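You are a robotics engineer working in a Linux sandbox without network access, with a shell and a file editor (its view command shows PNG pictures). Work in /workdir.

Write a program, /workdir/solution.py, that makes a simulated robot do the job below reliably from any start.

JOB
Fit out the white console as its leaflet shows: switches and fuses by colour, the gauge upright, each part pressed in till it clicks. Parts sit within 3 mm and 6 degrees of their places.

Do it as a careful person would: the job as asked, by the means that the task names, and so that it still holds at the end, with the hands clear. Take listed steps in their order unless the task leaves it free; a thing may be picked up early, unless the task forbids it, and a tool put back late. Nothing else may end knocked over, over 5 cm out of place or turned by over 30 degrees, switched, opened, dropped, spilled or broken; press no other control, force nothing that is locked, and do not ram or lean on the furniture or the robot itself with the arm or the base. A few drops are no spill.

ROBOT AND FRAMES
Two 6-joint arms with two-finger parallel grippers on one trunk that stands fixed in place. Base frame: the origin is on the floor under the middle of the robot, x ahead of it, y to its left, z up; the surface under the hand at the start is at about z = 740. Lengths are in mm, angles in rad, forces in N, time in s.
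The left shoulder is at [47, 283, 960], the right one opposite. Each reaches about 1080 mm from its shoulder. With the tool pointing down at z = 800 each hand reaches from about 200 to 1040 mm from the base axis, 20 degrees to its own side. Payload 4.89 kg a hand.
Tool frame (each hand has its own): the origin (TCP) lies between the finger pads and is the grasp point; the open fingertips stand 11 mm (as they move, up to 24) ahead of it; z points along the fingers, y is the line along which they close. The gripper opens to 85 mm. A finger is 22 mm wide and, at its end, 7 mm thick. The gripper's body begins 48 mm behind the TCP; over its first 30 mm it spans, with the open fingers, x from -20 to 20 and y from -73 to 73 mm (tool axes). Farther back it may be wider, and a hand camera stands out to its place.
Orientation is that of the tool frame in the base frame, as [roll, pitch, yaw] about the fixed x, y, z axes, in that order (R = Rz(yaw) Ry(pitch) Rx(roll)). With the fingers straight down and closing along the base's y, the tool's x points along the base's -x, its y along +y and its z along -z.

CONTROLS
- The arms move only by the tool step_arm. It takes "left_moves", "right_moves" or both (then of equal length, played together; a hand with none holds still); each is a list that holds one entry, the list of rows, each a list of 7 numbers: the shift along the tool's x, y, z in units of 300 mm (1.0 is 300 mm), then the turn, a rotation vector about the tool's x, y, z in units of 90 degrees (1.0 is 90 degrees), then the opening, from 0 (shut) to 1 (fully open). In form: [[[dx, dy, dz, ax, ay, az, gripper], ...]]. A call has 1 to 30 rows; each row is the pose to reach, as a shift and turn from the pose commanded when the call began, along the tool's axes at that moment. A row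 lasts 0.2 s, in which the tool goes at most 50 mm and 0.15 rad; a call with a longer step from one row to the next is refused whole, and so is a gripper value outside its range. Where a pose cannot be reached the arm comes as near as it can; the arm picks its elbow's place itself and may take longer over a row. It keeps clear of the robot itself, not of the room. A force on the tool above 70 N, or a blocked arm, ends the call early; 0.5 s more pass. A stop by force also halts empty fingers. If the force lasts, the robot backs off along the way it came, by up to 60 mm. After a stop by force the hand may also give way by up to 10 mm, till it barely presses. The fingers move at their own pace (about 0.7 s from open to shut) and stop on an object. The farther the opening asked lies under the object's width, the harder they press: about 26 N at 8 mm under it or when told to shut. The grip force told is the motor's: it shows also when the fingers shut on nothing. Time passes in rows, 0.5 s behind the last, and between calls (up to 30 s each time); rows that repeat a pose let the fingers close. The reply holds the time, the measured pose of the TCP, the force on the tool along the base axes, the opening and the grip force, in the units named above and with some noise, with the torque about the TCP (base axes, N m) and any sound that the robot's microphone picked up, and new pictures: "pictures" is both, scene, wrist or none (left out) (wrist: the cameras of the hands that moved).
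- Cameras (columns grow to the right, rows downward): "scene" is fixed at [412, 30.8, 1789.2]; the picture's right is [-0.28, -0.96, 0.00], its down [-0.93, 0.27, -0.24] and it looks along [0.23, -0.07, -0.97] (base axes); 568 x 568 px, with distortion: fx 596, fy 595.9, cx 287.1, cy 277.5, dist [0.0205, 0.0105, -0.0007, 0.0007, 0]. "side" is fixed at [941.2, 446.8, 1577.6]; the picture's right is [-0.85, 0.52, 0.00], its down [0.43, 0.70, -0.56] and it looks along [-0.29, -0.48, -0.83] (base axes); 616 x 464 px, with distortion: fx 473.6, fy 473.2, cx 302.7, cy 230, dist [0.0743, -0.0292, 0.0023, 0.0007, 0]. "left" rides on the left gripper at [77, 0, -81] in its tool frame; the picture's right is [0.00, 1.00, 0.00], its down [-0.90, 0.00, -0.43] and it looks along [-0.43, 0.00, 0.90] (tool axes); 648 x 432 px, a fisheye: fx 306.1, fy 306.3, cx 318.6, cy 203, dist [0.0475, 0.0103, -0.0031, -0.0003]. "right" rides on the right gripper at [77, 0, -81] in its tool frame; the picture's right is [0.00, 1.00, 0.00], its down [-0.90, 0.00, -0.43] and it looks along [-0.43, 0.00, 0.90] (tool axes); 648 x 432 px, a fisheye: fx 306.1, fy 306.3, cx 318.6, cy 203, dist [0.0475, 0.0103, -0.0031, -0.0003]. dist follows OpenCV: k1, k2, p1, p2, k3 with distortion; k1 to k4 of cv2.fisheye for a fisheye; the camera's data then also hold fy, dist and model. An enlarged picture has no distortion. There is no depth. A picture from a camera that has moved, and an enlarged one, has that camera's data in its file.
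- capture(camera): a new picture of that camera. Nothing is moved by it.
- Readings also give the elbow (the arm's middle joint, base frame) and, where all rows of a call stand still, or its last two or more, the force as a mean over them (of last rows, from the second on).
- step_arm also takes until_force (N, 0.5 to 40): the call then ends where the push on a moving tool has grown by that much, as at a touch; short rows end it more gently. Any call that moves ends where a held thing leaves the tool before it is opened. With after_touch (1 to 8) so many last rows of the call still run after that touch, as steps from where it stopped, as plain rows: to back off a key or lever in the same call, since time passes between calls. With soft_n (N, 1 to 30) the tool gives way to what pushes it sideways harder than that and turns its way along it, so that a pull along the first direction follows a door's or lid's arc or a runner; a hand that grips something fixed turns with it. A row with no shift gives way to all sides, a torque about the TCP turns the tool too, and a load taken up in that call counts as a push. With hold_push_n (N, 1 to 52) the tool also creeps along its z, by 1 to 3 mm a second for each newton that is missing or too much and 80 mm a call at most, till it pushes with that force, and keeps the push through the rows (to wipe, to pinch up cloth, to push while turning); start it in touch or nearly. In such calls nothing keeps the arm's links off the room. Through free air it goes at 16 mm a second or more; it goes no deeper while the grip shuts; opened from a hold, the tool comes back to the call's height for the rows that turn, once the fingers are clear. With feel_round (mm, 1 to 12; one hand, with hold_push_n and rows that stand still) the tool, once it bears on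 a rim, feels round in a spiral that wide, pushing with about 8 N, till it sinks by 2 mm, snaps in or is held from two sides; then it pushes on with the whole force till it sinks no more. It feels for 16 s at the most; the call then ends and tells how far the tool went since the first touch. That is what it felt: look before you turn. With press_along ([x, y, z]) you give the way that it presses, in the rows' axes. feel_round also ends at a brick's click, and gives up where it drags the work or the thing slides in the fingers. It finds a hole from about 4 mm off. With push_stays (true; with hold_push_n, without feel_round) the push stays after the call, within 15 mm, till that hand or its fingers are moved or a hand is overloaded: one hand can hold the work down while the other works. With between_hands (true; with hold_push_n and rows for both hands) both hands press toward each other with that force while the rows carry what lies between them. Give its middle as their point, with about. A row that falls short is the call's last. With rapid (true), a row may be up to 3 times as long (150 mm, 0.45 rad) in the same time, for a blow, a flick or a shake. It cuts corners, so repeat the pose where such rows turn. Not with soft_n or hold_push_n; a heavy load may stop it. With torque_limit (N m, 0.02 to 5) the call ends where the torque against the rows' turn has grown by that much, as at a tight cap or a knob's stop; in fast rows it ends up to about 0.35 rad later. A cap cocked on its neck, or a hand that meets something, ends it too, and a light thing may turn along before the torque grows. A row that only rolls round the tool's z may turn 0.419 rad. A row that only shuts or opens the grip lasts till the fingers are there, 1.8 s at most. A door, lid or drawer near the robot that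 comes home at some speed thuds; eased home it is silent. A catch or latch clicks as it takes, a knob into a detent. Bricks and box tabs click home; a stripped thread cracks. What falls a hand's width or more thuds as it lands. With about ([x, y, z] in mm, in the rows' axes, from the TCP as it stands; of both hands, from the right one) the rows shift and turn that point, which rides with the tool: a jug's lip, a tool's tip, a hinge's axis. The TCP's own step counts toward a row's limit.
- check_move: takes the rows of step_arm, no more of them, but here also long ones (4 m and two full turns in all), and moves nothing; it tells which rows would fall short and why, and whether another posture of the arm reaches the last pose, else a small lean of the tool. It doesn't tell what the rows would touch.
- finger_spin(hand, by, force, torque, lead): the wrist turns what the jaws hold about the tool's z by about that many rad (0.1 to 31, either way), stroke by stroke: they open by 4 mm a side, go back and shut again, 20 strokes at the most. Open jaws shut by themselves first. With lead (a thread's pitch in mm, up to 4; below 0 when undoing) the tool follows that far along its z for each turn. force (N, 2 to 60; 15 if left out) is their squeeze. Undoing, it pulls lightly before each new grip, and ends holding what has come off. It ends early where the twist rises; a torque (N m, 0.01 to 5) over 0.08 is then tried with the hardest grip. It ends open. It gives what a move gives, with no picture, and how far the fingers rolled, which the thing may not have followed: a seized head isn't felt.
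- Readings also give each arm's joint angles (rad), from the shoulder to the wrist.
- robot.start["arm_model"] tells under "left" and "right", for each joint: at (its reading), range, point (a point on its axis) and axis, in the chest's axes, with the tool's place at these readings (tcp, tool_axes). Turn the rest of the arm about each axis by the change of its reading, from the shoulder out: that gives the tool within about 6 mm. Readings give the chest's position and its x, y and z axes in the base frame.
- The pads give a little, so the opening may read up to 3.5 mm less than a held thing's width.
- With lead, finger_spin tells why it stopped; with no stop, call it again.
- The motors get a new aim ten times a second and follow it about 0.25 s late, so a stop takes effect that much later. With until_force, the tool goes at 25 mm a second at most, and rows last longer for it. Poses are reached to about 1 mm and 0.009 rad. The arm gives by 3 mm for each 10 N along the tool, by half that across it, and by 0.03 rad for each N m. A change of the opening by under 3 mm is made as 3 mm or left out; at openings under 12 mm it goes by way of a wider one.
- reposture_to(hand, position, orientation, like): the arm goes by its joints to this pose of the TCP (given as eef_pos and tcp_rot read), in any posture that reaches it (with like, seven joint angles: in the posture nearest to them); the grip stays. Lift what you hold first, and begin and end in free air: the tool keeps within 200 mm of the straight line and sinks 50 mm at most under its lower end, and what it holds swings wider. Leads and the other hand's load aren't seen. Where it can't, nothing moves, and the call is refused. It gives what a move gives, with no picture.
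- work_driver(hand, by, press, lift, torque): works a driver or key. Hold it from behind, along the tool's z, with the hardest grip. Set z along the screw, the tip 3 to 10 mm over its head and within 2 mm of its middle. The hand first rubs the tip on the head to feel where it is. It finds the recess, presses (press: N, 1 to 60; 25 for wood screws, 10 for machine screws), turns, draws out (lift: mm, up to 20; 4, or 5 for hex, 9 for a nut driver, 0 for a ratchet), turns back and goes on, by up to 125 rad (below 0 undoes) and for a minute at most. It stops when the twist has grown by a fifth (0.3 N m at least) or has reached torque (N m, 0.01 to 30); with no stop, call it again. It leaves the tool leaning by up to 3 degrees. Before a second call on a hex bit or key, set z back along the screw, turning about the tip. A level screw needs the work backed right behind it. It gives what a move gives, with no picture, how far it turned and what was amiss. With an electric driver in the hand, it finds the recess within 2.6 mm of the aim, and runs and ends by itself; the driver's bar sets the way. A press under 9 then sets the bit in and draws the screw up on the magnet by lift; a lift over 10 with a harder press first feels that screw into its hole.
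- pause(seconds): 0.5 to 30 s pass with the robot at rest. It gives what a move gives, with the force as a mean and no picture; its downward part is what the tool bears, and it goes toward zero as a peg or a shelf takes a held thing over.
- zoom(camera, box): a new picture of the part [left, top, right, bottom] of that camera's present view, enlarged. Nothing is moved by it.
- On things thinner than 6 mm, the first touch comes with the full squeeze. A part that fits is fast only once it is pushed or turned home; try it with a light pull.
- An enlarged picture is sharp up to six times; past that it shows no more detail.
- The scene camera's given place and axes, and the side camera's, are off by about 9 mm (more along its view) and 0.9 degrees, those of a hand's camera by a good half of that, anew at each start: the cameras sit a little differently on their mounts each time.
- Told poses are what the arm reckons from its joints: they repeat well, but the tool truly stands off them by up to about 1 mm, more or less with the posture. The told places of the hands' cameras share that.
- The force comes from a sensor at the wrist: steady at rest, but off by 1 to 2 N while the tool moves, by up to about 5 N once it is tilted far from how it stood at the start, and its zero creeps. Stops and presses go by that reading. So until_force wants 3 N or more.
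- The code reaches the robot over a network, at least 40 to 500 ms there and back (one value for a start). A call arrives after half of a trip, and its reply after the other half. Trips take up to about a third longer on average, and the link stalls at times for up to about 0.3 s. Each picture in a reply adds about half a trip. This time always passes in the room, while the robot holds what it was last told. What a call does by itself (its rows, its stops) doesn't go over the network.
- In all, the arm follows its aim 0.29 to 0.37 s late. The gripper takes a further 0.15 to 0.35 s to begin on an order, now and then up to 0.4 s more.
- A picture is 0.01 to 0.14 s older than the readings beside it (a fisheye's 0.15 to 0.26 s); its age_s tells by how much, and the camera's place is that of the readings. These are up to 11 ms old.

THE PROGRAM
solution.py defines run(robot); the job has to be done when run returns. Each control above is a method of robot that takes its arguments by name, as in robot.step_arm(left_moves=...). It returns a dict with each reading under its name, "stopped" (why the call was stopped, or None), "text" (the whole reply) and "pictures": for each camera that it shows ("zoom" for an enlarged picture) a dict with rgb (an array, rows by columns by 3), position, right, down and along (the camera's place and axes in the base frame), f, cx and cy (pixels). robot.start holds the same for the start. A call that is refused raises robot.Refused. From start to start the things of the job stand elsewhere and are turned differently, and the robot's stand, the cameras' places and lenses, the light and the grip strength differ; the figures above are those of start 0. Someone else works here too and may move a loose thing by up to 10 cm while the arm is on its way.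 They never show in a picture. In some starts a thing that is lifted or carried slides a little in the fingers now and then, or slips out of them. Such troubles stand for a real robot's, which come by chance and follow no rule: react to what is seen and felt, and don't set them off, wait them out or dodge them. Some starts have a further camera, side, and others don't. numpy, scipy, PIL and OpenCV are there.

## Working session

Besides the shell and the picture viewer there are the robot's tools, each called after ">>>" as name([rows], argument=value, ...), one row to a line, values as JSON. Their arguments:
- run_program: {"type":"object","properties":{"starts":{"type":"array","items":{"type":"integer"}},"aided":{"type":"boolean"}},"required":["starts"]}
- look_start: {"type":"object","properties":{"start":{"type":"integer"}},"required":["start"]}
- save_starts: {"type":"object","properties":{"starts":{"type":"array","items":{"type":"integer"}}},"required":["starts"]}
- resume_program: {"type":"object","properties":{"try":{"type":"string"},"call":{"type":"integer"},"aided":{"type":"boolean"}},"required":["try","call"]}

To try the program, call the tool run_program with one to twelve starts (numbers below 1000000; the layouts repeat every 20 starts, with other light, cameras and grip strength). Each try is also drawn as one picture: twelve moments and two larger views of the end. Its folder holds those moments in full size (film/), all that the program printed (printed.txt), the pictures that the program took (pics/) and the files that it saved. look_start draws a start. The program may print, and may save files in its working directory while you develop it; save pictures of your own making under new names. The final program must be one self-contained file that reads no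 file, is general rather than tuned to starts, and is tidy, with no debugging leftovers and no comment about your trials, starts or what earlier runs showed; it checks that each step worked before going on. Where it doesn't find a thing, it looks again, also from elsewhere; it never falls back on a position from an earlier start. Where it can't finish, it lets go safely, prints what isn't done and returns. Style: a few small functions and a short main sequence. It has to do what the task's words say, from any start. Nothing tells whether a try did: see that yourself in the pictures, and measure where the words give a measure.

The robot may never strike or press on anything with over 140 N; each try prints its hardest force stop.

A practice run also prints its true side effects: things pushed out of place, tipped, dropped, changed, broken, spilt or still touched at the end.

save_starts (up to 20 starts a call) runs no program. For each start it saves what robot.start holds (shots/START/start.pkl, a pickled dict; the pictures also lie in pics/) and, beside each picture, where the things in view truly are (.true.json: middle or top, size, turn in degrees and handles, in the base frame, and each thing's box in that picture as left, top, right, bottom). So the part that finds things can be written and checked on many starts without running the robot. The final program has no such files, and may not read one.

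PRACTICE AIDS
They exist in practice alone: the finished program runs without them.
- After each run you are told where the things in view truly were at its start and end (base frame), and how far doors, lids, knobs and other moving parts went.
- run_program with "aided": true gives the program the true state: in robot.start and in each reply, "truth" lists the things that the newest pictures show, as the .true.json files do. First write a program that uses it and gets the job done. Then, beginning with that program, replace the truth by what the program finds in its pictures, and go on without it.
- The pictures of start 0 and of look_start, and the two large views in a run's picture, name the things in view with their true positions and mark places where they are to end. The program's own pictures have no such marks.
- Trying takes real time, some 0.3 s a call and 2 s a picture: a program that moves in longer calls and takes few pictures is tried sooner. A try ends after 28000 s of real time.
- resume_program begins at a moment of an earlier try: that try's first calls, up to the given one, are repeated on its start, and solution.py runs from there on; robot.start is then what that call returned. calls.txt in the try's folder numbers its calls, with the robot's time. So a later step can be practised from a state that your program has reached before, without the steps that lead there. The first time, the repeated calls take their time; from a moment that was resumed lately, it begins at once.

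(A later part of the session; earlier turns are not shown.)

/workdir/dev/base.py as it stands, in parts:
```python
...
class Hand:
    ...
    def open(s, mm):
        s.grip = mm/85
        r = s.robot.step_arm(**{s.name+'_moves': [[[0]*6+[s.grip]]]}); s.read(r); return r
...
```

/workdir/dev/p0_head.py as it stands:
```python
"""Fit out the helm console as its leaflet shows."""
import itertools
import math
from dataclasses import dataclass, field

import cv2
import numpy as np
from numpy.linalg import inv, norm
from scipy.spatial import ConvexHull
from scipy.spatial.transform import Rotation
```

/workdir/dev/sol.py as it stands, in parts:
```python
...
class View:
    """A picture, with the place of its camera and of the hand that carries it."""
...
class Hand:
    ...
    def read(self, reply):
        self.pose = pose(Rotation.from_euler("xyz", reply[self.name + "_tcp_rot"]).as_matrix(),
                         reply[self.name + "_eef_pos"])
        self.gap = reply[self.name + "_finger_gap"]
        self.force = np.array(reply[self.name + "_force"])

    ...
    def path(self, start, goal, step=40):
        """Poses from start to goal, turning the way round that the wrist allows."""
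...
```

```bash
cd /workdir; cat dev/p3_view.py dev/p4_hand.py dev/p5_cal.py dev/e4.py
```

```text
# ---------------------------------------------------------------- pictures

def told_place(picture):
    return pose(np.transpose([picture[k] for k in ("right", "down", "along")]), picture["position"])


class View:
    """A picture, with the place of its camera and of the hand that carries it."""

    def __init__(self, picture, hand=None):
        self.picture = picture
        self.rgb = np.asarray(picture["rgb"], np.float32)
        self.hand = hand
        self.tool = hand.pose if hand else None
        self.gap = hand.gap if hand else None

    @property
    def camera(self):
        return self.tool @ self.hand.mount if self.hand else told_place(self.picture)

    def pixels(self, points, camera=None):
        p = self.picture
        c = apply(inv(self.camera if camera is None else camera), points)
        off = norm(c[..., :2], axis=-1) + 1e-9
        r = np.arctan2(off, c[..., 2])
        if p.get("model") != "fisheye":
            r = np.tan(np.minimum(r, 1.4))
        k = p.get("dist", (0, 0))
        r = r * (1 + k[0] * np.minimum(r, 1.2) ** 2 + k[1] * np.minimum(r, 1.2) ** 4)
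        return c[..., :2] * (r / off)[..., None] * p["f"] + (p["cx"], p["cy"])

    def rays(self, pixels):
        """The lines of sight through these pixels of an enlarged picture."""
        p = self.picture
        flat = (np.asarray(pixels, float) - (p["cx"], p["cy"])) / p["f"]
        return unit(np.concatenate([flat, np.ones_like(flat[..., :1])], -1)) @ self.camera[:3, :3].T

    def ground(self, pixels, z):
        eye, rays = self.camera[:3, 3], self.rays(pixels)
        return eye + rays * (z - eye[2]) / np.minimum(rays[..., 2:], -0.05)

    def scale(self, point):
        """Pixels to the millimetre at that point."""
        return self.picture["f"] / max(apply(inv(self.camera), point)[2], 20)

    def inside(self, pixels, margin=2):
        return ((pixels > margin) & (pixels < np.array(self.rgb.shape[1::-1]) - 1 - margin)).all(-1)


def sample(image, pixels):
    pixels = np.asarray(pixels, np.float32)
    return cv2.remap(image, pixels[..., 0], pixels[..., 1], cv2.INTER_LINEAR, borderMode=cv2.BORDER_REPLICATE)


def across(pixels, normals, reach):
    """Steps, and the pixels at these steps, on short lines across an outline."""
    steps = np.linspace(-reach, reach, 25) * 12 / 10
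    return steps, pixels[:, None] + normals[:, None] * steps[None, :, None]


def peaks(strength, steps):
    """Where each row of edge strengths is at its highest, and how high."""
    row, i = np.arange(len(strength)), np.clip(strength.argmax(1), 1, len(steps) - 2)
    a, b, c = strength[row, i - 1], strength[row, i], strength[row, i + 1]
    nudge = np.clip((a - c) / np.minimum(2 * (a - 2 * b + c), -1e-6), -1, 1)
    return steps[i] + nudge * (steps[1] - steps[0]), b


def adjust(x, predict, wanted, weights, spread, slack):
    """One robust least-squares step that brings predict(x) to wanted; x is held near zero by its spread."""
    now = predict(x)
    J = np.stack([(predict(x + d) - now) * 1e4 for d in np.eye(len(x)) * 1e-4], 1)
    step = np.zeros(len(x))
    for _ in range(5):
        w = weights / (1 + ((wanted - now - J @ step) / slack) ** 2)
        step = np.linalg.solve(J.T @ (J * w[:, None]) + np.diag(spread ** -2.0),
                               J.T @ (w * (wanted - now)) - x / spread ** 2)
    return x + step


def best_match(view, plane, xs, ys, pattern, size, yaws):
    """The best fit of a flat pattern to the picture on that plane: its score and its frame."""
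    step = xs[1] - xs[0]
    image = sample(view.rgb.min(2), view.pixels(apply(plane, grid(xs, ys))))
    span = np.arange(-size, size + step / 2, step)
    found = []
    for yaw in yaws:
        shade, mask = pattern(*np.moveaxis(apply(turn("z", -yaw), grid(span, span)), -1, 0)[:2])
        shade = cv2.GaussianBlur(shade.astype(np.float32), (0, 0), 0.8)
        score = cv2.matchTemplate(image, shade, cv2.TM_CCOEFF_NORMED, mask=mask.astype(np.float32))
        _, top, _, (i, j) = cv2.minMaxLoc(np.where(abs(score) <= 1, score, 0))
        found.append((top, plane @ shift(xs[i] + size, ys[j] + size) @ turn("z", yaw)))
    return max(found, key=lambda f: f[0])


def console_pattern(x, y):
    holes = [(abs(x - a) < w / 2) & (abs(y - b) < d / 2) for a, b, w, d in SLOTS]
    holes += [np.hypot(x - a, y - b) < r for a, b, r in BORES]
    return ~np.any(holes, 0), (abs(x) < 125) & (abs(y) < 78)


def hole_edges():
    """Points on the rims of the console's holes, and the ways out of the holes there."""
    edges = [(x + s * w / 2, y + t * d, s, 0) for x, y, w, d in SLOTS for s in (-1, 1) for t in (-0.3, 0, 0.3)]
    edges += [(x + t * w, y + s * d / 2, 0, s) for x, y, w, d in SLOTS for s in (-1, 1) for t in (-0.3, 0, 0.3)]
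    edges += [(x + r * math.cos(a), y + r * math.sin(a), math.cos(a), math.sin(a))
              for x, y, r in BORES for a in np.arange(20) * math.pi / 10]
    edges = np.array(edges)
    return np.c_[edges[:, :2], np.zeros(len(edges))], np.c_[edges[:, 2:], np.zeros(len(edges))]


def fit_console(views, console, mount):
    """Fit the console's place and the camera's mount to the rims seen: both, and the share of rims that fit."""
    points, outward = hole_edges()
    spread = np.r_[30, 30, 30, 0.001, 0.001, 0.1, 5, 5, 5, 0.02, 0.02, 0.02, 1]

    def pixels(x, at):
        return np.array([v.pixels(apply(console @ twist(x), at), v.tool @ mount @ twist(x[6:])) for v in views])

    x = np.zeros(13)
    for reach in (16, 14, 10, 7, 5, 4, 3, 3):
        at = pixels(x, points)
        along = unit(pixels(x, points + 0.1 * np.cross(UP, outward)) - at)
        normals = along[..., ::-1] * (-1, 1)
        found = []
        for view, u, n in zip(views, at, normals):
            steps, lines = across(u, n, reach)
            shade = sample(view.rgb.max(2), lines)
            offset, rise = peaks(shade[:, 4:] - shade[:, :-4], steps[2:-2])
            found.append((offset, (rise > 25) & view.inside(u)))
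        offset, seen = np.concatenate(found, 1)
        x = adjust(x, lambda y: ((pixels(y, points) - at) * normals).sum(-1).ravel() + y[12],
                   offset, seen, spread, reach / 4)
    return console @ twist(x), mount @ twist(x[6:]), np.mean(seen * (abs(offset - x[12]) < 1.2))


# ---------------------------------------------------------------- the hands

class Setback(Exception):
    """A step did not work out; the part has to be looked for afresh."""


def tip(gap):
    """How far the fingertips stand ahead of the TCP at that opening."""
    return float(np.interp(gap, (0, 10, 20, 30, 42, 60, 85), (23.9, 24.4, 24.3, 23.7, 22.2, 19.1, 11)))


class Hand:
    SHOULDER = (60, 420, 960)
    LONGEST = 806           # from shoulder to wrist, a little short of a straight arm
    ROLL = 2.95

    def __init__(self, robot, name):
        self.robot, self.name = robot, name
        self.side = 1 if name == "left" else -1
        self.read(robot.start)
        self.aim, self.opening = self.pose, min(self.gap, 85)
        self.lens = robot.start["pictures"][name]
        self.mount = inv(self.pose) @ told_place(self.lens)
        self.white = np.ones(3)

    def read(self, reply):
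        self.pose = pose(Rotation.from_euler("xyz", reply[self.name + "_tcp_rot"]).as_matrix(),
                         reply[self.name + "_eef_pos"])
        self.gap = reply[self.name + "_finger_gap"]
        self.force = np.array(reply[self.name + "_force"])

    def posture(self, T):
        """The bearing of the arm's plane, the roll of the wrist and the stretch of the arm at a pose."""
        wrist = T[:3, 3] - 242 * T[:3, 2] - np.multiply(self.SHOULDER, (1, self.side, 1))
        bearing = math.atan2(wrist[1], wrist[0]) + self.side * math.asin(min(1, 134 / norm(wrist[:2])))
        normal = np.array([-math.sin(bearing), math.cos(bearing), 0])
        fore = wrist - 100 * unit(np.cross(T[:3, 2], normal))
        return bearing, math.atan2(normal @ T[:3, 0], normal @ T[:3, 1]), norm(fore - normal * (fore @ normal))

    def reaches(self, T):
        _, roll, stretch = self.posture(T)
        return abs(roll) < self.ROLL and 230 < stretch < self.LONGEST

    def leaned(self, T, point):
        """The pose, leaned outward about the point as far as the arm needs to get there."""
        bearing = self.posture(T)[0]
        for lean in np.radians(np.arange(0, 31, 2)):
            leaning = about(point, spin(lean * np.array([math.sin(bearing), -math.cos(bearing), 0]))) @ T
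            if self.posture(leaning)[2] < self.LONGEST - 4:
                break
        return leaning

    def path(self, start, goal, step=40):
        """Poses from start to goal, turning the way round that the wrist allows."""
        def numbers(T):
            lean = swing(-UP, T[:3, 2])
            level = spin(-lean) @ T @ DOWN
            bearing, roll, _ = self.posture(T)
            heading = math.atan2(level[1, 0], level[0, 0])
            return np.r_[T[:3, 3], lean, bearing - roll + math.remainder(heading - bearing + roll, 2 * math.pi)]

        a, b = numbers(start), numbers(goal)
        count = math.ceil(max(1, norm((b - a)[:3]) / step, (norm((b - a)[3:6]) + abs(b[6] - a[6])) / 0.135))
        return [twist(c) @ spin(UP * c[6]) @ DOWN for c in np.linspace(a, b, count + 1)[1:]]

    def send(self, poses, **options):
        """Play the poses in one call and keep track of what is now commanded."""
        rows = [[*(untwist(inv(self.aim) @ T) / np.repeat((300, math.pi / 2), 3)).tolist(), self.opening / 85]
                for T in poses]
        reply = self.robot.step_arm(**{self.name + "_moves": [rows]}, **options)
        self.read(reply)
        way = unit(poses[-1][:3, 3] - self.aim[:3, 3])
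        if reply["stopped"] and "until_force" in options:
            self.aim = shift(*way * (way @ (self.pose[:3, 3] - self.aim[:3, 3]))) @ self.aim
        else:
            self.aim = self.pose if reply["stopped"] or "hold_push_n" in options else poses[-1]
        return reply

    def follow(self, poses):
        """Move through free air and come to rest on the last pose."""
        goal = poses[-1]
        for _ in range(3):
            poses = poses + [goal] * 2
            for i in range(0, len(poses), 22):
                stopped = self.send(poses[i:i + 22])["stopped"]
                if stopped:
                    raise Setback(stopped)
            miss = untwist(inv(goal) @ self.pose)
            if norm(miss[:3]) < 1.3 and norm(miss[3:]) < 0.014:
                self.aim = goal @ twist(0.3 * miss)
                return
            self.aim = self.pose
            poses = self.path(self.pose, goal)
        if norm(miss[:3]) > 4:
            raise Setback(f"the {self.name} hand does not get to its pose")

    def move(self, *goals, step=40):
        starts = (self.aim, *goals)
        self.follow([T for start, goal in zip(starts, goals) for T in self.path(start, goal, step)])

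    def feel(self, goal, force, step=3.0):
        """Move straight toward the goal; the reply tells if that force ended the move."""
        step = max(step, norm((goal - self.aim)[:3, 3]) / 27)
        return self.send(self.path(self.aim, goal, step)[:28] + [goal] * 2, until_force=force)

    def grip(self, opening):
        self.opening = min(opening, 85)
        self.send([self.aim])

    def look(self, point, radius):
        """An enlarged picture of what lies within the radius of the point."""
        whole = View(self.lens, self)
        size = np.array(whole.rgb.shape[1::-1])
        half = np.clip(self.lens["f"] * math.atan2(radius, norm(point - whole.camera[:3, 3])), 54, size[1] / 2)
        middle = np.clip(whole.pixels(point), half, size - half)
        reply = self.robot.zoom(camera=self.name, box=[*(middle - half).tolist(), *(middle + half).tolist()])
        return View(reply["pictures"]["zoom"], self)

    def stance(self, point, heading, slant, distance, lean=0):
        """The pose from which the camera sees the point at that slant, with the fingers leaning by lean."""
        sight = turn("y", -slant)[:3, :3] @ UP * distance
        camera = shift(*point) @ turn("z", heading) @ shift(*sight)
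        return self.leaned(camera @ turn("y", -lean) @ DOWN @ shift(*-self.mount[:3, 3]), point)


def locate_console(robot, hands):
    """A rough place of the console, from the start pictures or else from a look round."""
    def search(view):
        return best_match(view, shift(z=780), np.arange(300, 1100, 2.5), np.arange(-600, 600, 2.5),
                          console_pattern, 130, range(-135, -44, 3))

    views = [View(robot.start["pictures"][name]) for name in ("scene", "left", "right")]
    score, console = max(map(search, views), key=lambda f: f[0])
    for hand, x in itertools.product(hands, (600, 750)):
        if score > 0.7:
            break
        hand.move(hand.stance(np.array([x, 100 * hand.side, 780]), 0, 20, 400))
        score, console = search(View(robot.capture(camera=hand.name)["pictures"][hand.name]))
        park(hand)
    if score <= 0.7:
        raise Setback("the console is not to be seen")
    return console


def park(hand):
    home = shift(430, 430 * hand.side, 1000) @ DOWN
    hand.move(shift(z=max(0, 930 - hand.aim[2, 3])) @ hand.aim, home)


def calibrate(hand, console):
    """Look at the console from four sides, to learn its place as this arm reckons it and the camera's mount."""
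    middle, views = console[:3, 3], []
    bearing = math.degrees(hand.posture(shift(*middle) @ DOWN)[0])
    for heading, slant, lean in ((0, 45, 25), (80, 22, 0), (165, 5, -15), (-80, 22, 0)):
        hand.move(hand.stance(middle, bearing + heading, slant, 205, lean))
        views.append(hand.look(middle, 150))
    span = np.arange(-190, 190, 2.0)
    _, console = best_match(views[1], console, span, span, console_pattern, 130, range(-4, 5))
    hand.console, hand.mount, share = fit_console(views, console, hand.mount)
    if share < 0.6:
        raise Setback(f"the {hand.name} camera does not see the console's holes clearly")
    plain = apply(hand.console, grid(np.arange(65, 115, 5.0), np.arange(20, 45, 5.0)))
    shades = np.concatenate([sample(v.rgb, v.pixels(plain)).reshape(-1, 3) for v in views])
    shades = shades[np.argsort(shades.max(1))[:len(shades) // 2]]
    hand.white = np.median(shades / shades.mean(1, keepdims=True), 0)
    return share, views
import sys,pickle,time; sys.path.insert(0,'/workdir/dev')
from sol import *
np.set_printoptions(precision=2, suppress=True, linewidth=200)
def pack(v):
    p=dict(v.picture); p['rgb']=cv2.imencode('.png',p['rgb'])[1]
    return dict(pic=p,hand=v.hand.name,tool=v.tool,gap=v.gap)
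def run(robot):
    hands=[Hand(robot,'left'),Hand(robot,'right')]
    K=locate_console(robot,hands); out=dict(cal=[],survey=[],close=[],truth=robot.start['truth'],hands={})
    for h in hands: park(h)
    for h in hands:
        share,V=calibrate(h,K); K=h.console; out['cal']+=[pack(v) for v in V]
        print(h.name,share,K[:3,3],h.white,h.mount[:3,3])
        out['hands'][h.name]=(h.console,h.mount,h.white)
        for y in (150,-150):
            p=apply(K,(-220*h.side,y,-40)); h.move(h.stance(p,0,13,390))
            for dx in (-115,115): out['survey'].append(pack(h.look(apply(K,(-220*h.side+dx,y,-40)),190)))
        tr={t['name']:t for t in robot.start['truth']}
        for n,t in tr.items():
            if (h.side>0)!=('fuse' in n or 'rocker' in n): continue
            p=np.array(t['centre']); b=math.degrees(h.posture(shift(*p)@DOWN)[0])
            for hd,sl,d in ((b+(80 if h.side*(p[1]-K[1,3])>0 else -80)*-h.side,8,200),(b,25,185)):
                T=h.stance(p,hd,sl,d)
                if T[0,3]>K[0,3]+170 and abs(T[1,3]-K[1,3])<280: T=shift(z=40)@T; T=h.leaned(T,p)
                try: h.move(shift(z=max(0,900-h.aim[2,3]))@h.aim,h.leaned(shift(z=max(0,900-T[2,3]))@T,p),T)
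                except Setback as e: print(n,e)
                out['close'].append(dict(pack(h.look(p,45)),name=n))
        park(h)
    out['end']=robot.capture(camera='scene')['truth']
    pickle.dump(out,open('data.pkl','wb'))
```

```bash
cd /workdir; cat tmp/mont.py tmp/t.py tmp/dims.py; ls runs/007_start25 runs/007_start25/pics | head -40; ls start0/pics
```

```text
import sys,cv2,numpy as np
out=sys.argv[1]; cols=int(sys.argv[2]); fs=sys.argv[3:]
import os
sz=int(os.environ.get('SZ',0))
ims=[cv2.imread(f) for f in fs]
if sz: ims=[cv2.resize(i,(sz,int(i.shape[0]*sz/i.shape[1])),interpolation=cv2.INTER_AREA) for i in ims]
h=max(i.shape[0] for i in ims);w=max(i.shape[1] for i in ims)
rows=(len(ims)+cols-1)//cols
M=np.zeros((h*rows,w*cols,3),np.uint8)
for k,i in enumerate(ims):
    i=i.copy(); cv2.putText(i,os.path.basename(fs[k])[:-4],(3,14),0,.5,(0,0,255),1)
    M[k//cols*h:k//cols*h+i.shape[0],k%cols*w:k%cols*w+i.shape[1]]=i
cv2.imwrite(out,M)
import json,glob
T={}
for s in range(20):
    for f in glob.glob(f'shots/{s}/pics/*.true.json'):
        for t in json.load(open(f))['things']:
            T.setdefault(t['name'],{})[s]=t
for n,v in T.items():
    print(n,v[0]['size'] if 0 in v else '', set(k for t in v.values() for k in t))
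    print('  ',' | '.join(f"{s}:{t['centre'][0]:.0f},{t['centre'][1]:.0f},{t['centre'][2]:.0f} y{t['yaw']:.0f} t{t['tilt']}" for s,t in v.items()))
import sys,pickle
exec(open('dev/p0_head.py').read()+open('dev/p1_geo.py').read())
np.set_printoptions(precision=2, suppress=True, linewidth=200)
CAM = pose(np.array([[0, 1, 0], [-0.9035, 0, -0.4287], [-0.4287, 0, 0.9035]]).T, (77, 0, -81))
X={'right':CAM@twist([0.13,2.5,-.73,-5.83e-3,1.41e-3,-6.88e-3]),'left':CAM@twist([3.17,1.12,-4.25,.74e-3,-5.29e-3,-1.34e-3])}
L=pickle.load(open('runs/004_start0/log.pkl','rb'))
def fuse(d): return [block('c',(d[0],d[1],d[2]),(d[0],d[1],d[3])),block('c',(d[4],d[5],d[3]),(d[4],d[5],d[6]))]+[block('m',(3,.7,0),(d[7],.8,1.5),(d[7],.8,d[2]),x=s*d[8]) for s in(-1,1)]
def rocker(d): return [block('k',(d[0],d[1],0),(d[2],d[3],d[4]),(d[2],d[3],d[5])),block('k',(d[6],d[7],d[5]),(d[6],d[7],d[8])),prism('c',d[9],(-d[10],d[8]),(0,d[8]),(0,d[11]),(-d[10]+2,d[12]),(-d[10],d[12]-2)),prism('c',d[9],(d[10],d[8]),(0,d[8]),(0,d[11]),(d[10]-2,d[13]),(d[10],d[13]-1.5))]
def rnd(d): return [lathe('k',(d[0],0),(d[1],d[2]),(d[1],d[3])),lathe('c',(d[4],d[3]),(d[4],d[5]),(d[6],d[7]))]
def gauge(d): return rnd(d)+[lathe('w',(d[8],d[7]),(d[8],d[7]+.1))]
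def horn(d): return rnd(d)+[lathe('c2',(d[8],d[7]),(d[8],d[9]),(d[10],d[11]))]
def batt(d): return horn(d)+[lathe('w',(d[12],d[11]),(d[12],d[11]+.1))]
def key(d): return [lathe('c',(d[0],0),(d[1],2),(d[1],d[2])),lathe('c2',(d[3],d[2]),(d[3],d[4])),block('c3',(d[5],d[6],d[4]),(d[7],d[6],d[8]),(d[7],d[6],d[9]-1.5),(d[7]-3,d[6],d[9]))]
def lie(c,yaw,R,h): return shift(*c)@turn('z',yaw)@R@shift(0,0,-h)
I=np.eye(4)
M={'yellow fuse':(fuse,[19,4,6.5,16.5,19,5,19,5.2,4.65],lie((761,292,742.3),-159,turn('x',87),9.5)),
'blue rocker switch':(rocker,[18,34,21,37,4,20,24,42,22,22,20,28,34,31],lie((630,218,757),-99,I,17)),
'white rocker switch':(rocker,[18,34,21,37,4,20,24,42,22,22,20,28,34,31],lie((553,119,752),-56,turn('y',-84),17)),
'volt gauge':(gauge,[26,28,2,20,37,30,35,31,32],shift(870,-290,740)),
'black power outlet':(gauge,[26,28,2,20,35,31,34,32,22],shift(575,-270,740)),
'blue dust cap':(rnd,[18,20,2,8,27,18,24,19.5],shift(588,-170,740)),
'orange horn button':(horn,[26,28,2,20,35,28,32,30,23,33,15,35],shift(558,-19,740)),
'grey battery switch':(batt,[33,35,2,20,48,29,45,31,23,46,21,47,12],shift(794,-454,740)),
'red battery key':(key,[8,10,13,18,17,16,7,34,26,35],lie((594,-433,748),-50,turn('x',109),17.5))}
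def proj(l,P):
    C=l['T']@X[l['hand']];p=l['pic'];c=apply(inv(C),P);return c[...,:2]/c[...,2:]*p['f']+(p['cx'],p['cy'])
def raw(fn,d):
    out=[]
    global Solid
    S=Solid
    class R:
        def __init__(s,p,pts): s.points=np.array(pts,float)
    Solid=R; out=[s.points for s in fn(d)]; Solid=S
    return out
rows=[]
for name in sys.argv[1:] or M:
    fn,d0,T0=M[name];V=[l for l in L if l['tag']==name];d0=np.array(d0,float);n=6+len(d0)
    x=np.zeros(n);prior=np.r_[3,3,.3,[.003 if np.allclose(T0[2,2],1) else .05]*2,.1,np.ones(len(d0))*1.5]
    for R in (22,16,12,9,7,5,5,4,4):
        S=fn(d0+x[6:]);P=raw(fn,d0+x[6:]);T=T0@twist(x[:6]);smp=[];nn=[];dd=[];ww=[]
        for l in V:
            eye=apply(inv(T),(l['T']@X[l['hand']])[:3,3]);s_=[]
            for k,p in enumerate(P):
                u=proj(l,apply(T,p));h=cv2.convexHull(u.astype(np.float32),returnPoints=False)[:,0]
                for a,b in zip(h,np.roll(h,-1)):
                    m=int(norm(u[a]-u[b])/10+.6)
                    for t in (np.arange(m)+.5)/max(m,1):
                        tg=unit(u[b]-u[a]);s_.append((k,a,b,t,tg[1],-tg[0]))
            s_=np.array(s_);pt=np.array([P[int(k)][int(a)]*(1-t)+P[int(k)][int(b)]*t for k,a,b,t,_,_ in s_])
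            dist=norm(pt-eye,axis=1);idx,dep=cast(S,eye,unit(pt-eye));ok=dep>dist-.4
            u=proj(l,apply(T,pt));N=s_[:,4:]
            C=l['T']@X[l['hand']];p=l['pic'];q=u+N*3;ry=unit(np.c_[(q-(p['cx'],p['cy']))/p['f'],np.ones(len(q))]@(inv(T)@C)[:3,:3].T)
            idx,_=cast(S,eye,ry);ok&=np.array([i<0 or S[i].paint!=S[int(k)].paint for i,k in zip(idx,s_[:,0])])
            s_,u,N=s_[ok],u[ok],N[ok]
            s=np.arange(-R-2,R+2.1,1);q=(u[:,None]+N[:,None]*s[None,:,None]).astype(np.float32)
            pr=np.sqrt(cv2.remap(cv2.GaussianBlur(p['rgb'],(0,0),1).astype(np.float32),q[...,0],q[...,1],cv2.INTER_LINEAR))
            g=norm(pr[:,4:]-pr[:,:-4],axis=2)*np.exp(-.5*(s[2:-2]/R)**2);j=g.argmax(1)
            smp.append(s_);nn.append(N);dd.append(s[2:-2][j]);ww.append(np.minimum(g.max(1)/2,1)**2)
        def pix(x):
            P=raw(fn,d0+x[6:]);T=T0@twist(x[:6])
            return [proj(l,apply(T,[P[int(k)][int(a)]*(1-t)+P[int(k)][int(b)]*t for k,a,b,t,_,_ in s_])) for l,s_ in zip(V,smp)]
        u0=np.vstack(pix(x));N=np.vstack(nn);r=np.concatenate(dd);w0=np.concatenate(ww)
        J=np.stack([((np.vstack(pix(x+np.eye(n)[i]*1e-4))-u0)*N).sum(1)/1e-4 for i in range(n)],1);dx=np.zeros(n)
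        for _ in range(5):
            w=w0/(1+((r-J@dx)/(R/3))**2)/4
            dx=np.linalg.solve(J.T@(J*w[:,None])+np.diag(1/prior**2),J.T@(w*r)-x/prior**2)
        x+=dx
    T=T0@twist(x[:6]);print(name,T[:3,3],'tilt',angle(T[:3,2],UP),d0+x[6:],np.median(abs(r)))
    ims=[]
    for l,u in zip(V,pix(x)):
        im=l['pic']['rgb'].copy()
        for a in u: cv2.circle(im,(int(a[0]+.5),int(a[1]+.5)),2,(0,255,0),-1)
        c=np.clip(u.mean(0).astype(int),230,418);ims.append(cv2.resize(im[c[1]-230:c[1]+230,c[0]-230:c[0]+230],(330,330),interpolation=cv2.INTER_AREA))
    rows.append(np.hstack(ims))
cv2.imwrite('tmp/a.png',np.vstack(rows[:4])[...,::-1])
if rows[4:]:cv2.imwrite('tmp/b.png',np.vstack(rows[4:])[...,::-1])
runs/007_start25:
calls.txt
data.pkl
film
film.png
pics
printed.txt
solution.py

runs/007_start25/pics:
000_left.json
000_left.png
000_right.json
000_right.png
000_scene.json
000_scene.png
000_side.json
000_side.png
006_zoom.json
006_zoom.png
008_zoom.json
008_zoom.png
011_zoom.json
011_zoom.png
015_zoom.json
015_zoom.png
018_zoom.json
018_zoom.png
019_zoom.json
019_zoom.png
021_zoom.json
021_zoom.png
022_zoom.json
022_zoom.png
025_zoom.json
025_zoom.png
027_zoom.json
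027_zoom.png
030_zoom.json
030_zoom.png
000_left.json
000_left.png
000_right.json
000_right.png
000_scene.json
000_scene.png
000_side.json
000_side.png
```

View /workdir/start0/pics/000_scene.png

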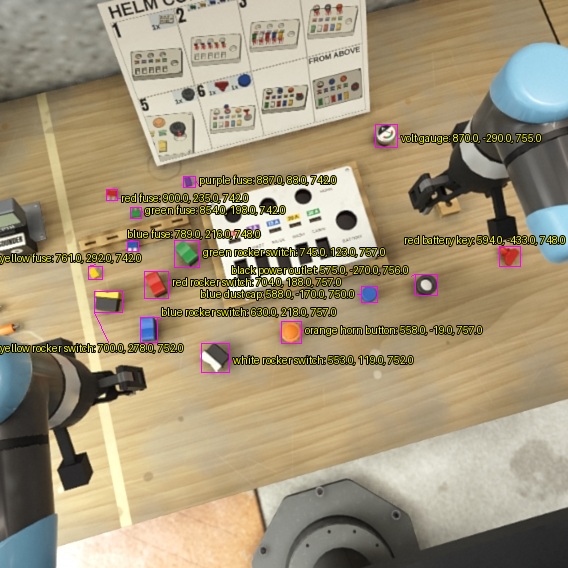

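```bash
cd /workdir; cat > tmp/ds.py <<'E'
import sys,pickle,glob,types
sys.path.insert(0,'/workdir/dev')
from sol import *
np.set_printoptions(precision=2, suppress=True, linewidth=200)
def load(s):
    d=pickle.load(open(glob.glob(f'/workdir/runs/00[67]_start{s}/data.pkl')[0],'rb'))
    H={n:types.SimpleNamespace(name=n,console=c,mount=m,white=w,side=1 if n=='left' else -1) for n,(c,m,w) in d['hands'].items()}
    def mk(v):
        p=dict(v['pic']);p['rgb']=cv2.imdecode(p['rgb'],1);h=H[v['hand']];h.pose=v['tool'];h.gap=v['gap']
        V=View(p,h);V.name=v.get('name');return V
    for k in('cal','survey','close'): d[k]=[mk(v) for v in d[k]]
    d['H']=H; d['T']={t['name']:t for t in d['truth']}
    return d
STARTS=[21,23,25,26,27,29,31,32,34,35,37,38]
def mont(ims,cols,out,sz=None):
    ims=[np.clip(i,0,255).astype(np.uint8) for i in ims]
    if sz: ims=[cv2.resize(i,(sz,sz*i.shape[0]//i.shape[1]),interpolation=cv2.INTER_AREA) for i in ims]
    h=max(i.shape[0] for i in ims);w=max(i.shape[1] for i in ims)
    M=np.zeros((h*((len(ims)+cols-1)//cols),w*cols,3),np.uint8)
    for k,i in enumerate(ims): M[k//cols*h:k//cols*h+i.shape[0],k%cols*w:k%cols*w+i.shape[1]]=i
    cv2.imwrite(out,M[...,::-1])
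E
python -c "
exec(open('tmp/ds.py').read())
d=load(38);mont([v.rgb for v in d['survey']],4,'tmp/a.png',480)
for t in d['truth']: print(t)
"
```

```text
{'name': 'green rocker switch', 'centre': [734.0, 191.0, 752.0], 'size': [24.0, 42.0, 34.0], 'yaw': 157.0, 'tilt': 84, 'foot_top_z': [738.0, 765.0]}
{'name': 'white rocker switch', 'centre': [581.0, 141.0, 752.0], 'size': [24.0, 42.0, 34.0], 'yaw': 71.0, 'tilt': 84, 'foot_top_z': [738.0, 765.0]}
{'name': 'red rocker switch', 'centre': [733.0, 298.0, 752.0], 'size': [24.0, 42.0, 34.0], 'yaw': -88.0, 'tilt': 84, 'foot_top_z': [738.0, 765.0]}
{'name': 'blue rocker switch', 'centre': [624.0, 214.0, 757.0], 'size': [24.0, 42.0, 34.0], 'yaw': -72.0, 'tilt': 0, 'foot_top_z': [740.0, 774.0]}
{'name': 'yellow rocker switch', 'centre': [674.0, 303.0, 752.0], 'size': [24.0, 42.0, 34.0], 'yaw': -95.0, 'tilt': 84, 'foot_top_z': [738.0, 765.0]}
{'name': 'red fuse', 'centre': [810.0, 295.0, 762.0], 'size': [19.0, 5.0, 19.0], 'yaw': -90.0, 'tilt': 0, 'foot_top_z': [752.0, 771.0]}
{'name': 'purple fuse', 'centre': [847.0, 85.0, 749.0], 'size': [19.0, 5.0, 19.0], 'yaw': 86.0, 'tilt': 180, 'foot_top_z': [740.0, 759.0]}
{'name': 'blue fuse', 'centre': [769.0, 257.0, 742.0], 'size': [19.0, 5.0, 19.0], 'yaw': 96.0, 'tilt': 87, 'foot_top_z': [739.0, 745.0]}
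{'name': 'yellow fuse', 'centre': [783.0, 312.0, 745.0], 'size': [19.0, 5.0, 19.0], 'yaw': -89.0, 'tilt': 107, 'foot_top_z': [740.0, 750.0]}
{'name': 'green fuse', 'centre': [911.0, 210.0, 742.0], 'size': [19.0, 5.0, 19.0], 'yaw': 26.0, 'tilt': 87, 'foot_top_z': [739.0, 745.0]}
{'name': 'volt gauge', 'centre': [810.0, -239.0, 755.0], 'size': [37.0, 37.0, 31.0], 'yaw': -94.0, 'tilt': 0, 'foot_top_z': [740.0, 771.0]}
{'name': 'black power outlet', 'centre': [873.0, -348.0, 756.0], 'size': [36.0, 34.0, 32.0], 'yaw': -16.0, 'tilt': 0, 'foot_top_z': [740.0, 772.0]}
{'name': 'blue dust cap', 'centre': [765.0, -389.0, 750.0], 'size': [27.0, 27.0, 20.0], 'yaw': -95.0, 'tilt': 0, 'foot_top_z': [740.0, 759.0]}
{'name': 'orange horn button', 'centre': [724.0, -224.0, 757.0], 'size': [35.0, 35.0, 35.0], 'yaw': -151.0, 'tilt': 0, 'foot_top_z': [740.0, 775.0]}
{'name': 'grey battery switch', 'centre': [790.0, -320.0, 763.0], 'size': [48.0, 48.0, 47.0], 'yaw': 14.0, 'tilt': 0, 'foot_top_z': [740.0, 787.0]}
{'name': 'red battery key', 'centre': [594.0, -219.0, 748.0], 'size': [34.0, 18.0, 35.0], 'yaw': -166.0, 'tilt': 109, 'foot_top_z': [734.0, 762.0]}
```

View /workdir/tmp/a.png

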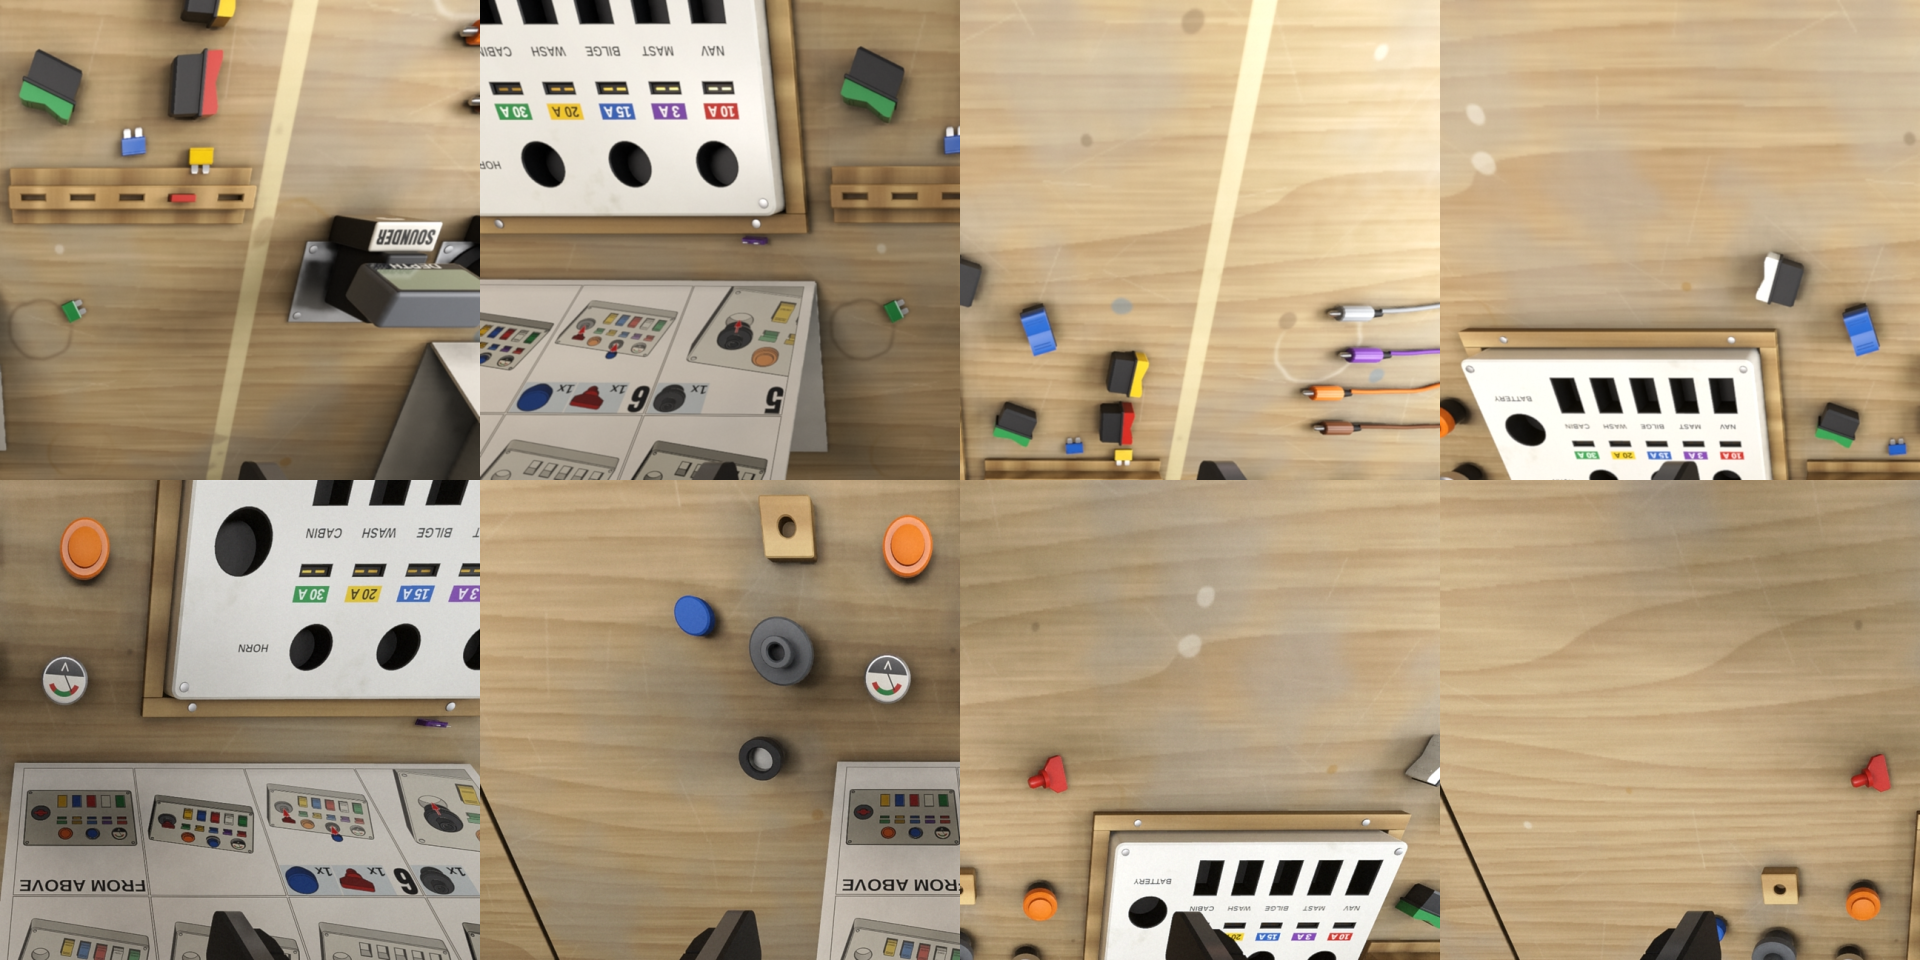

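```bash
cd /workdir; python -c "
exec(open('tmp/ds.py').read())
d=load(38);mont([v.rgb for v in d['close']],8,'tmp/a.png',240)
d=load(25);mont([v.rgb for v in d['close']],8,'tmp/b.png',240)
"
```

```text
(no output)
```

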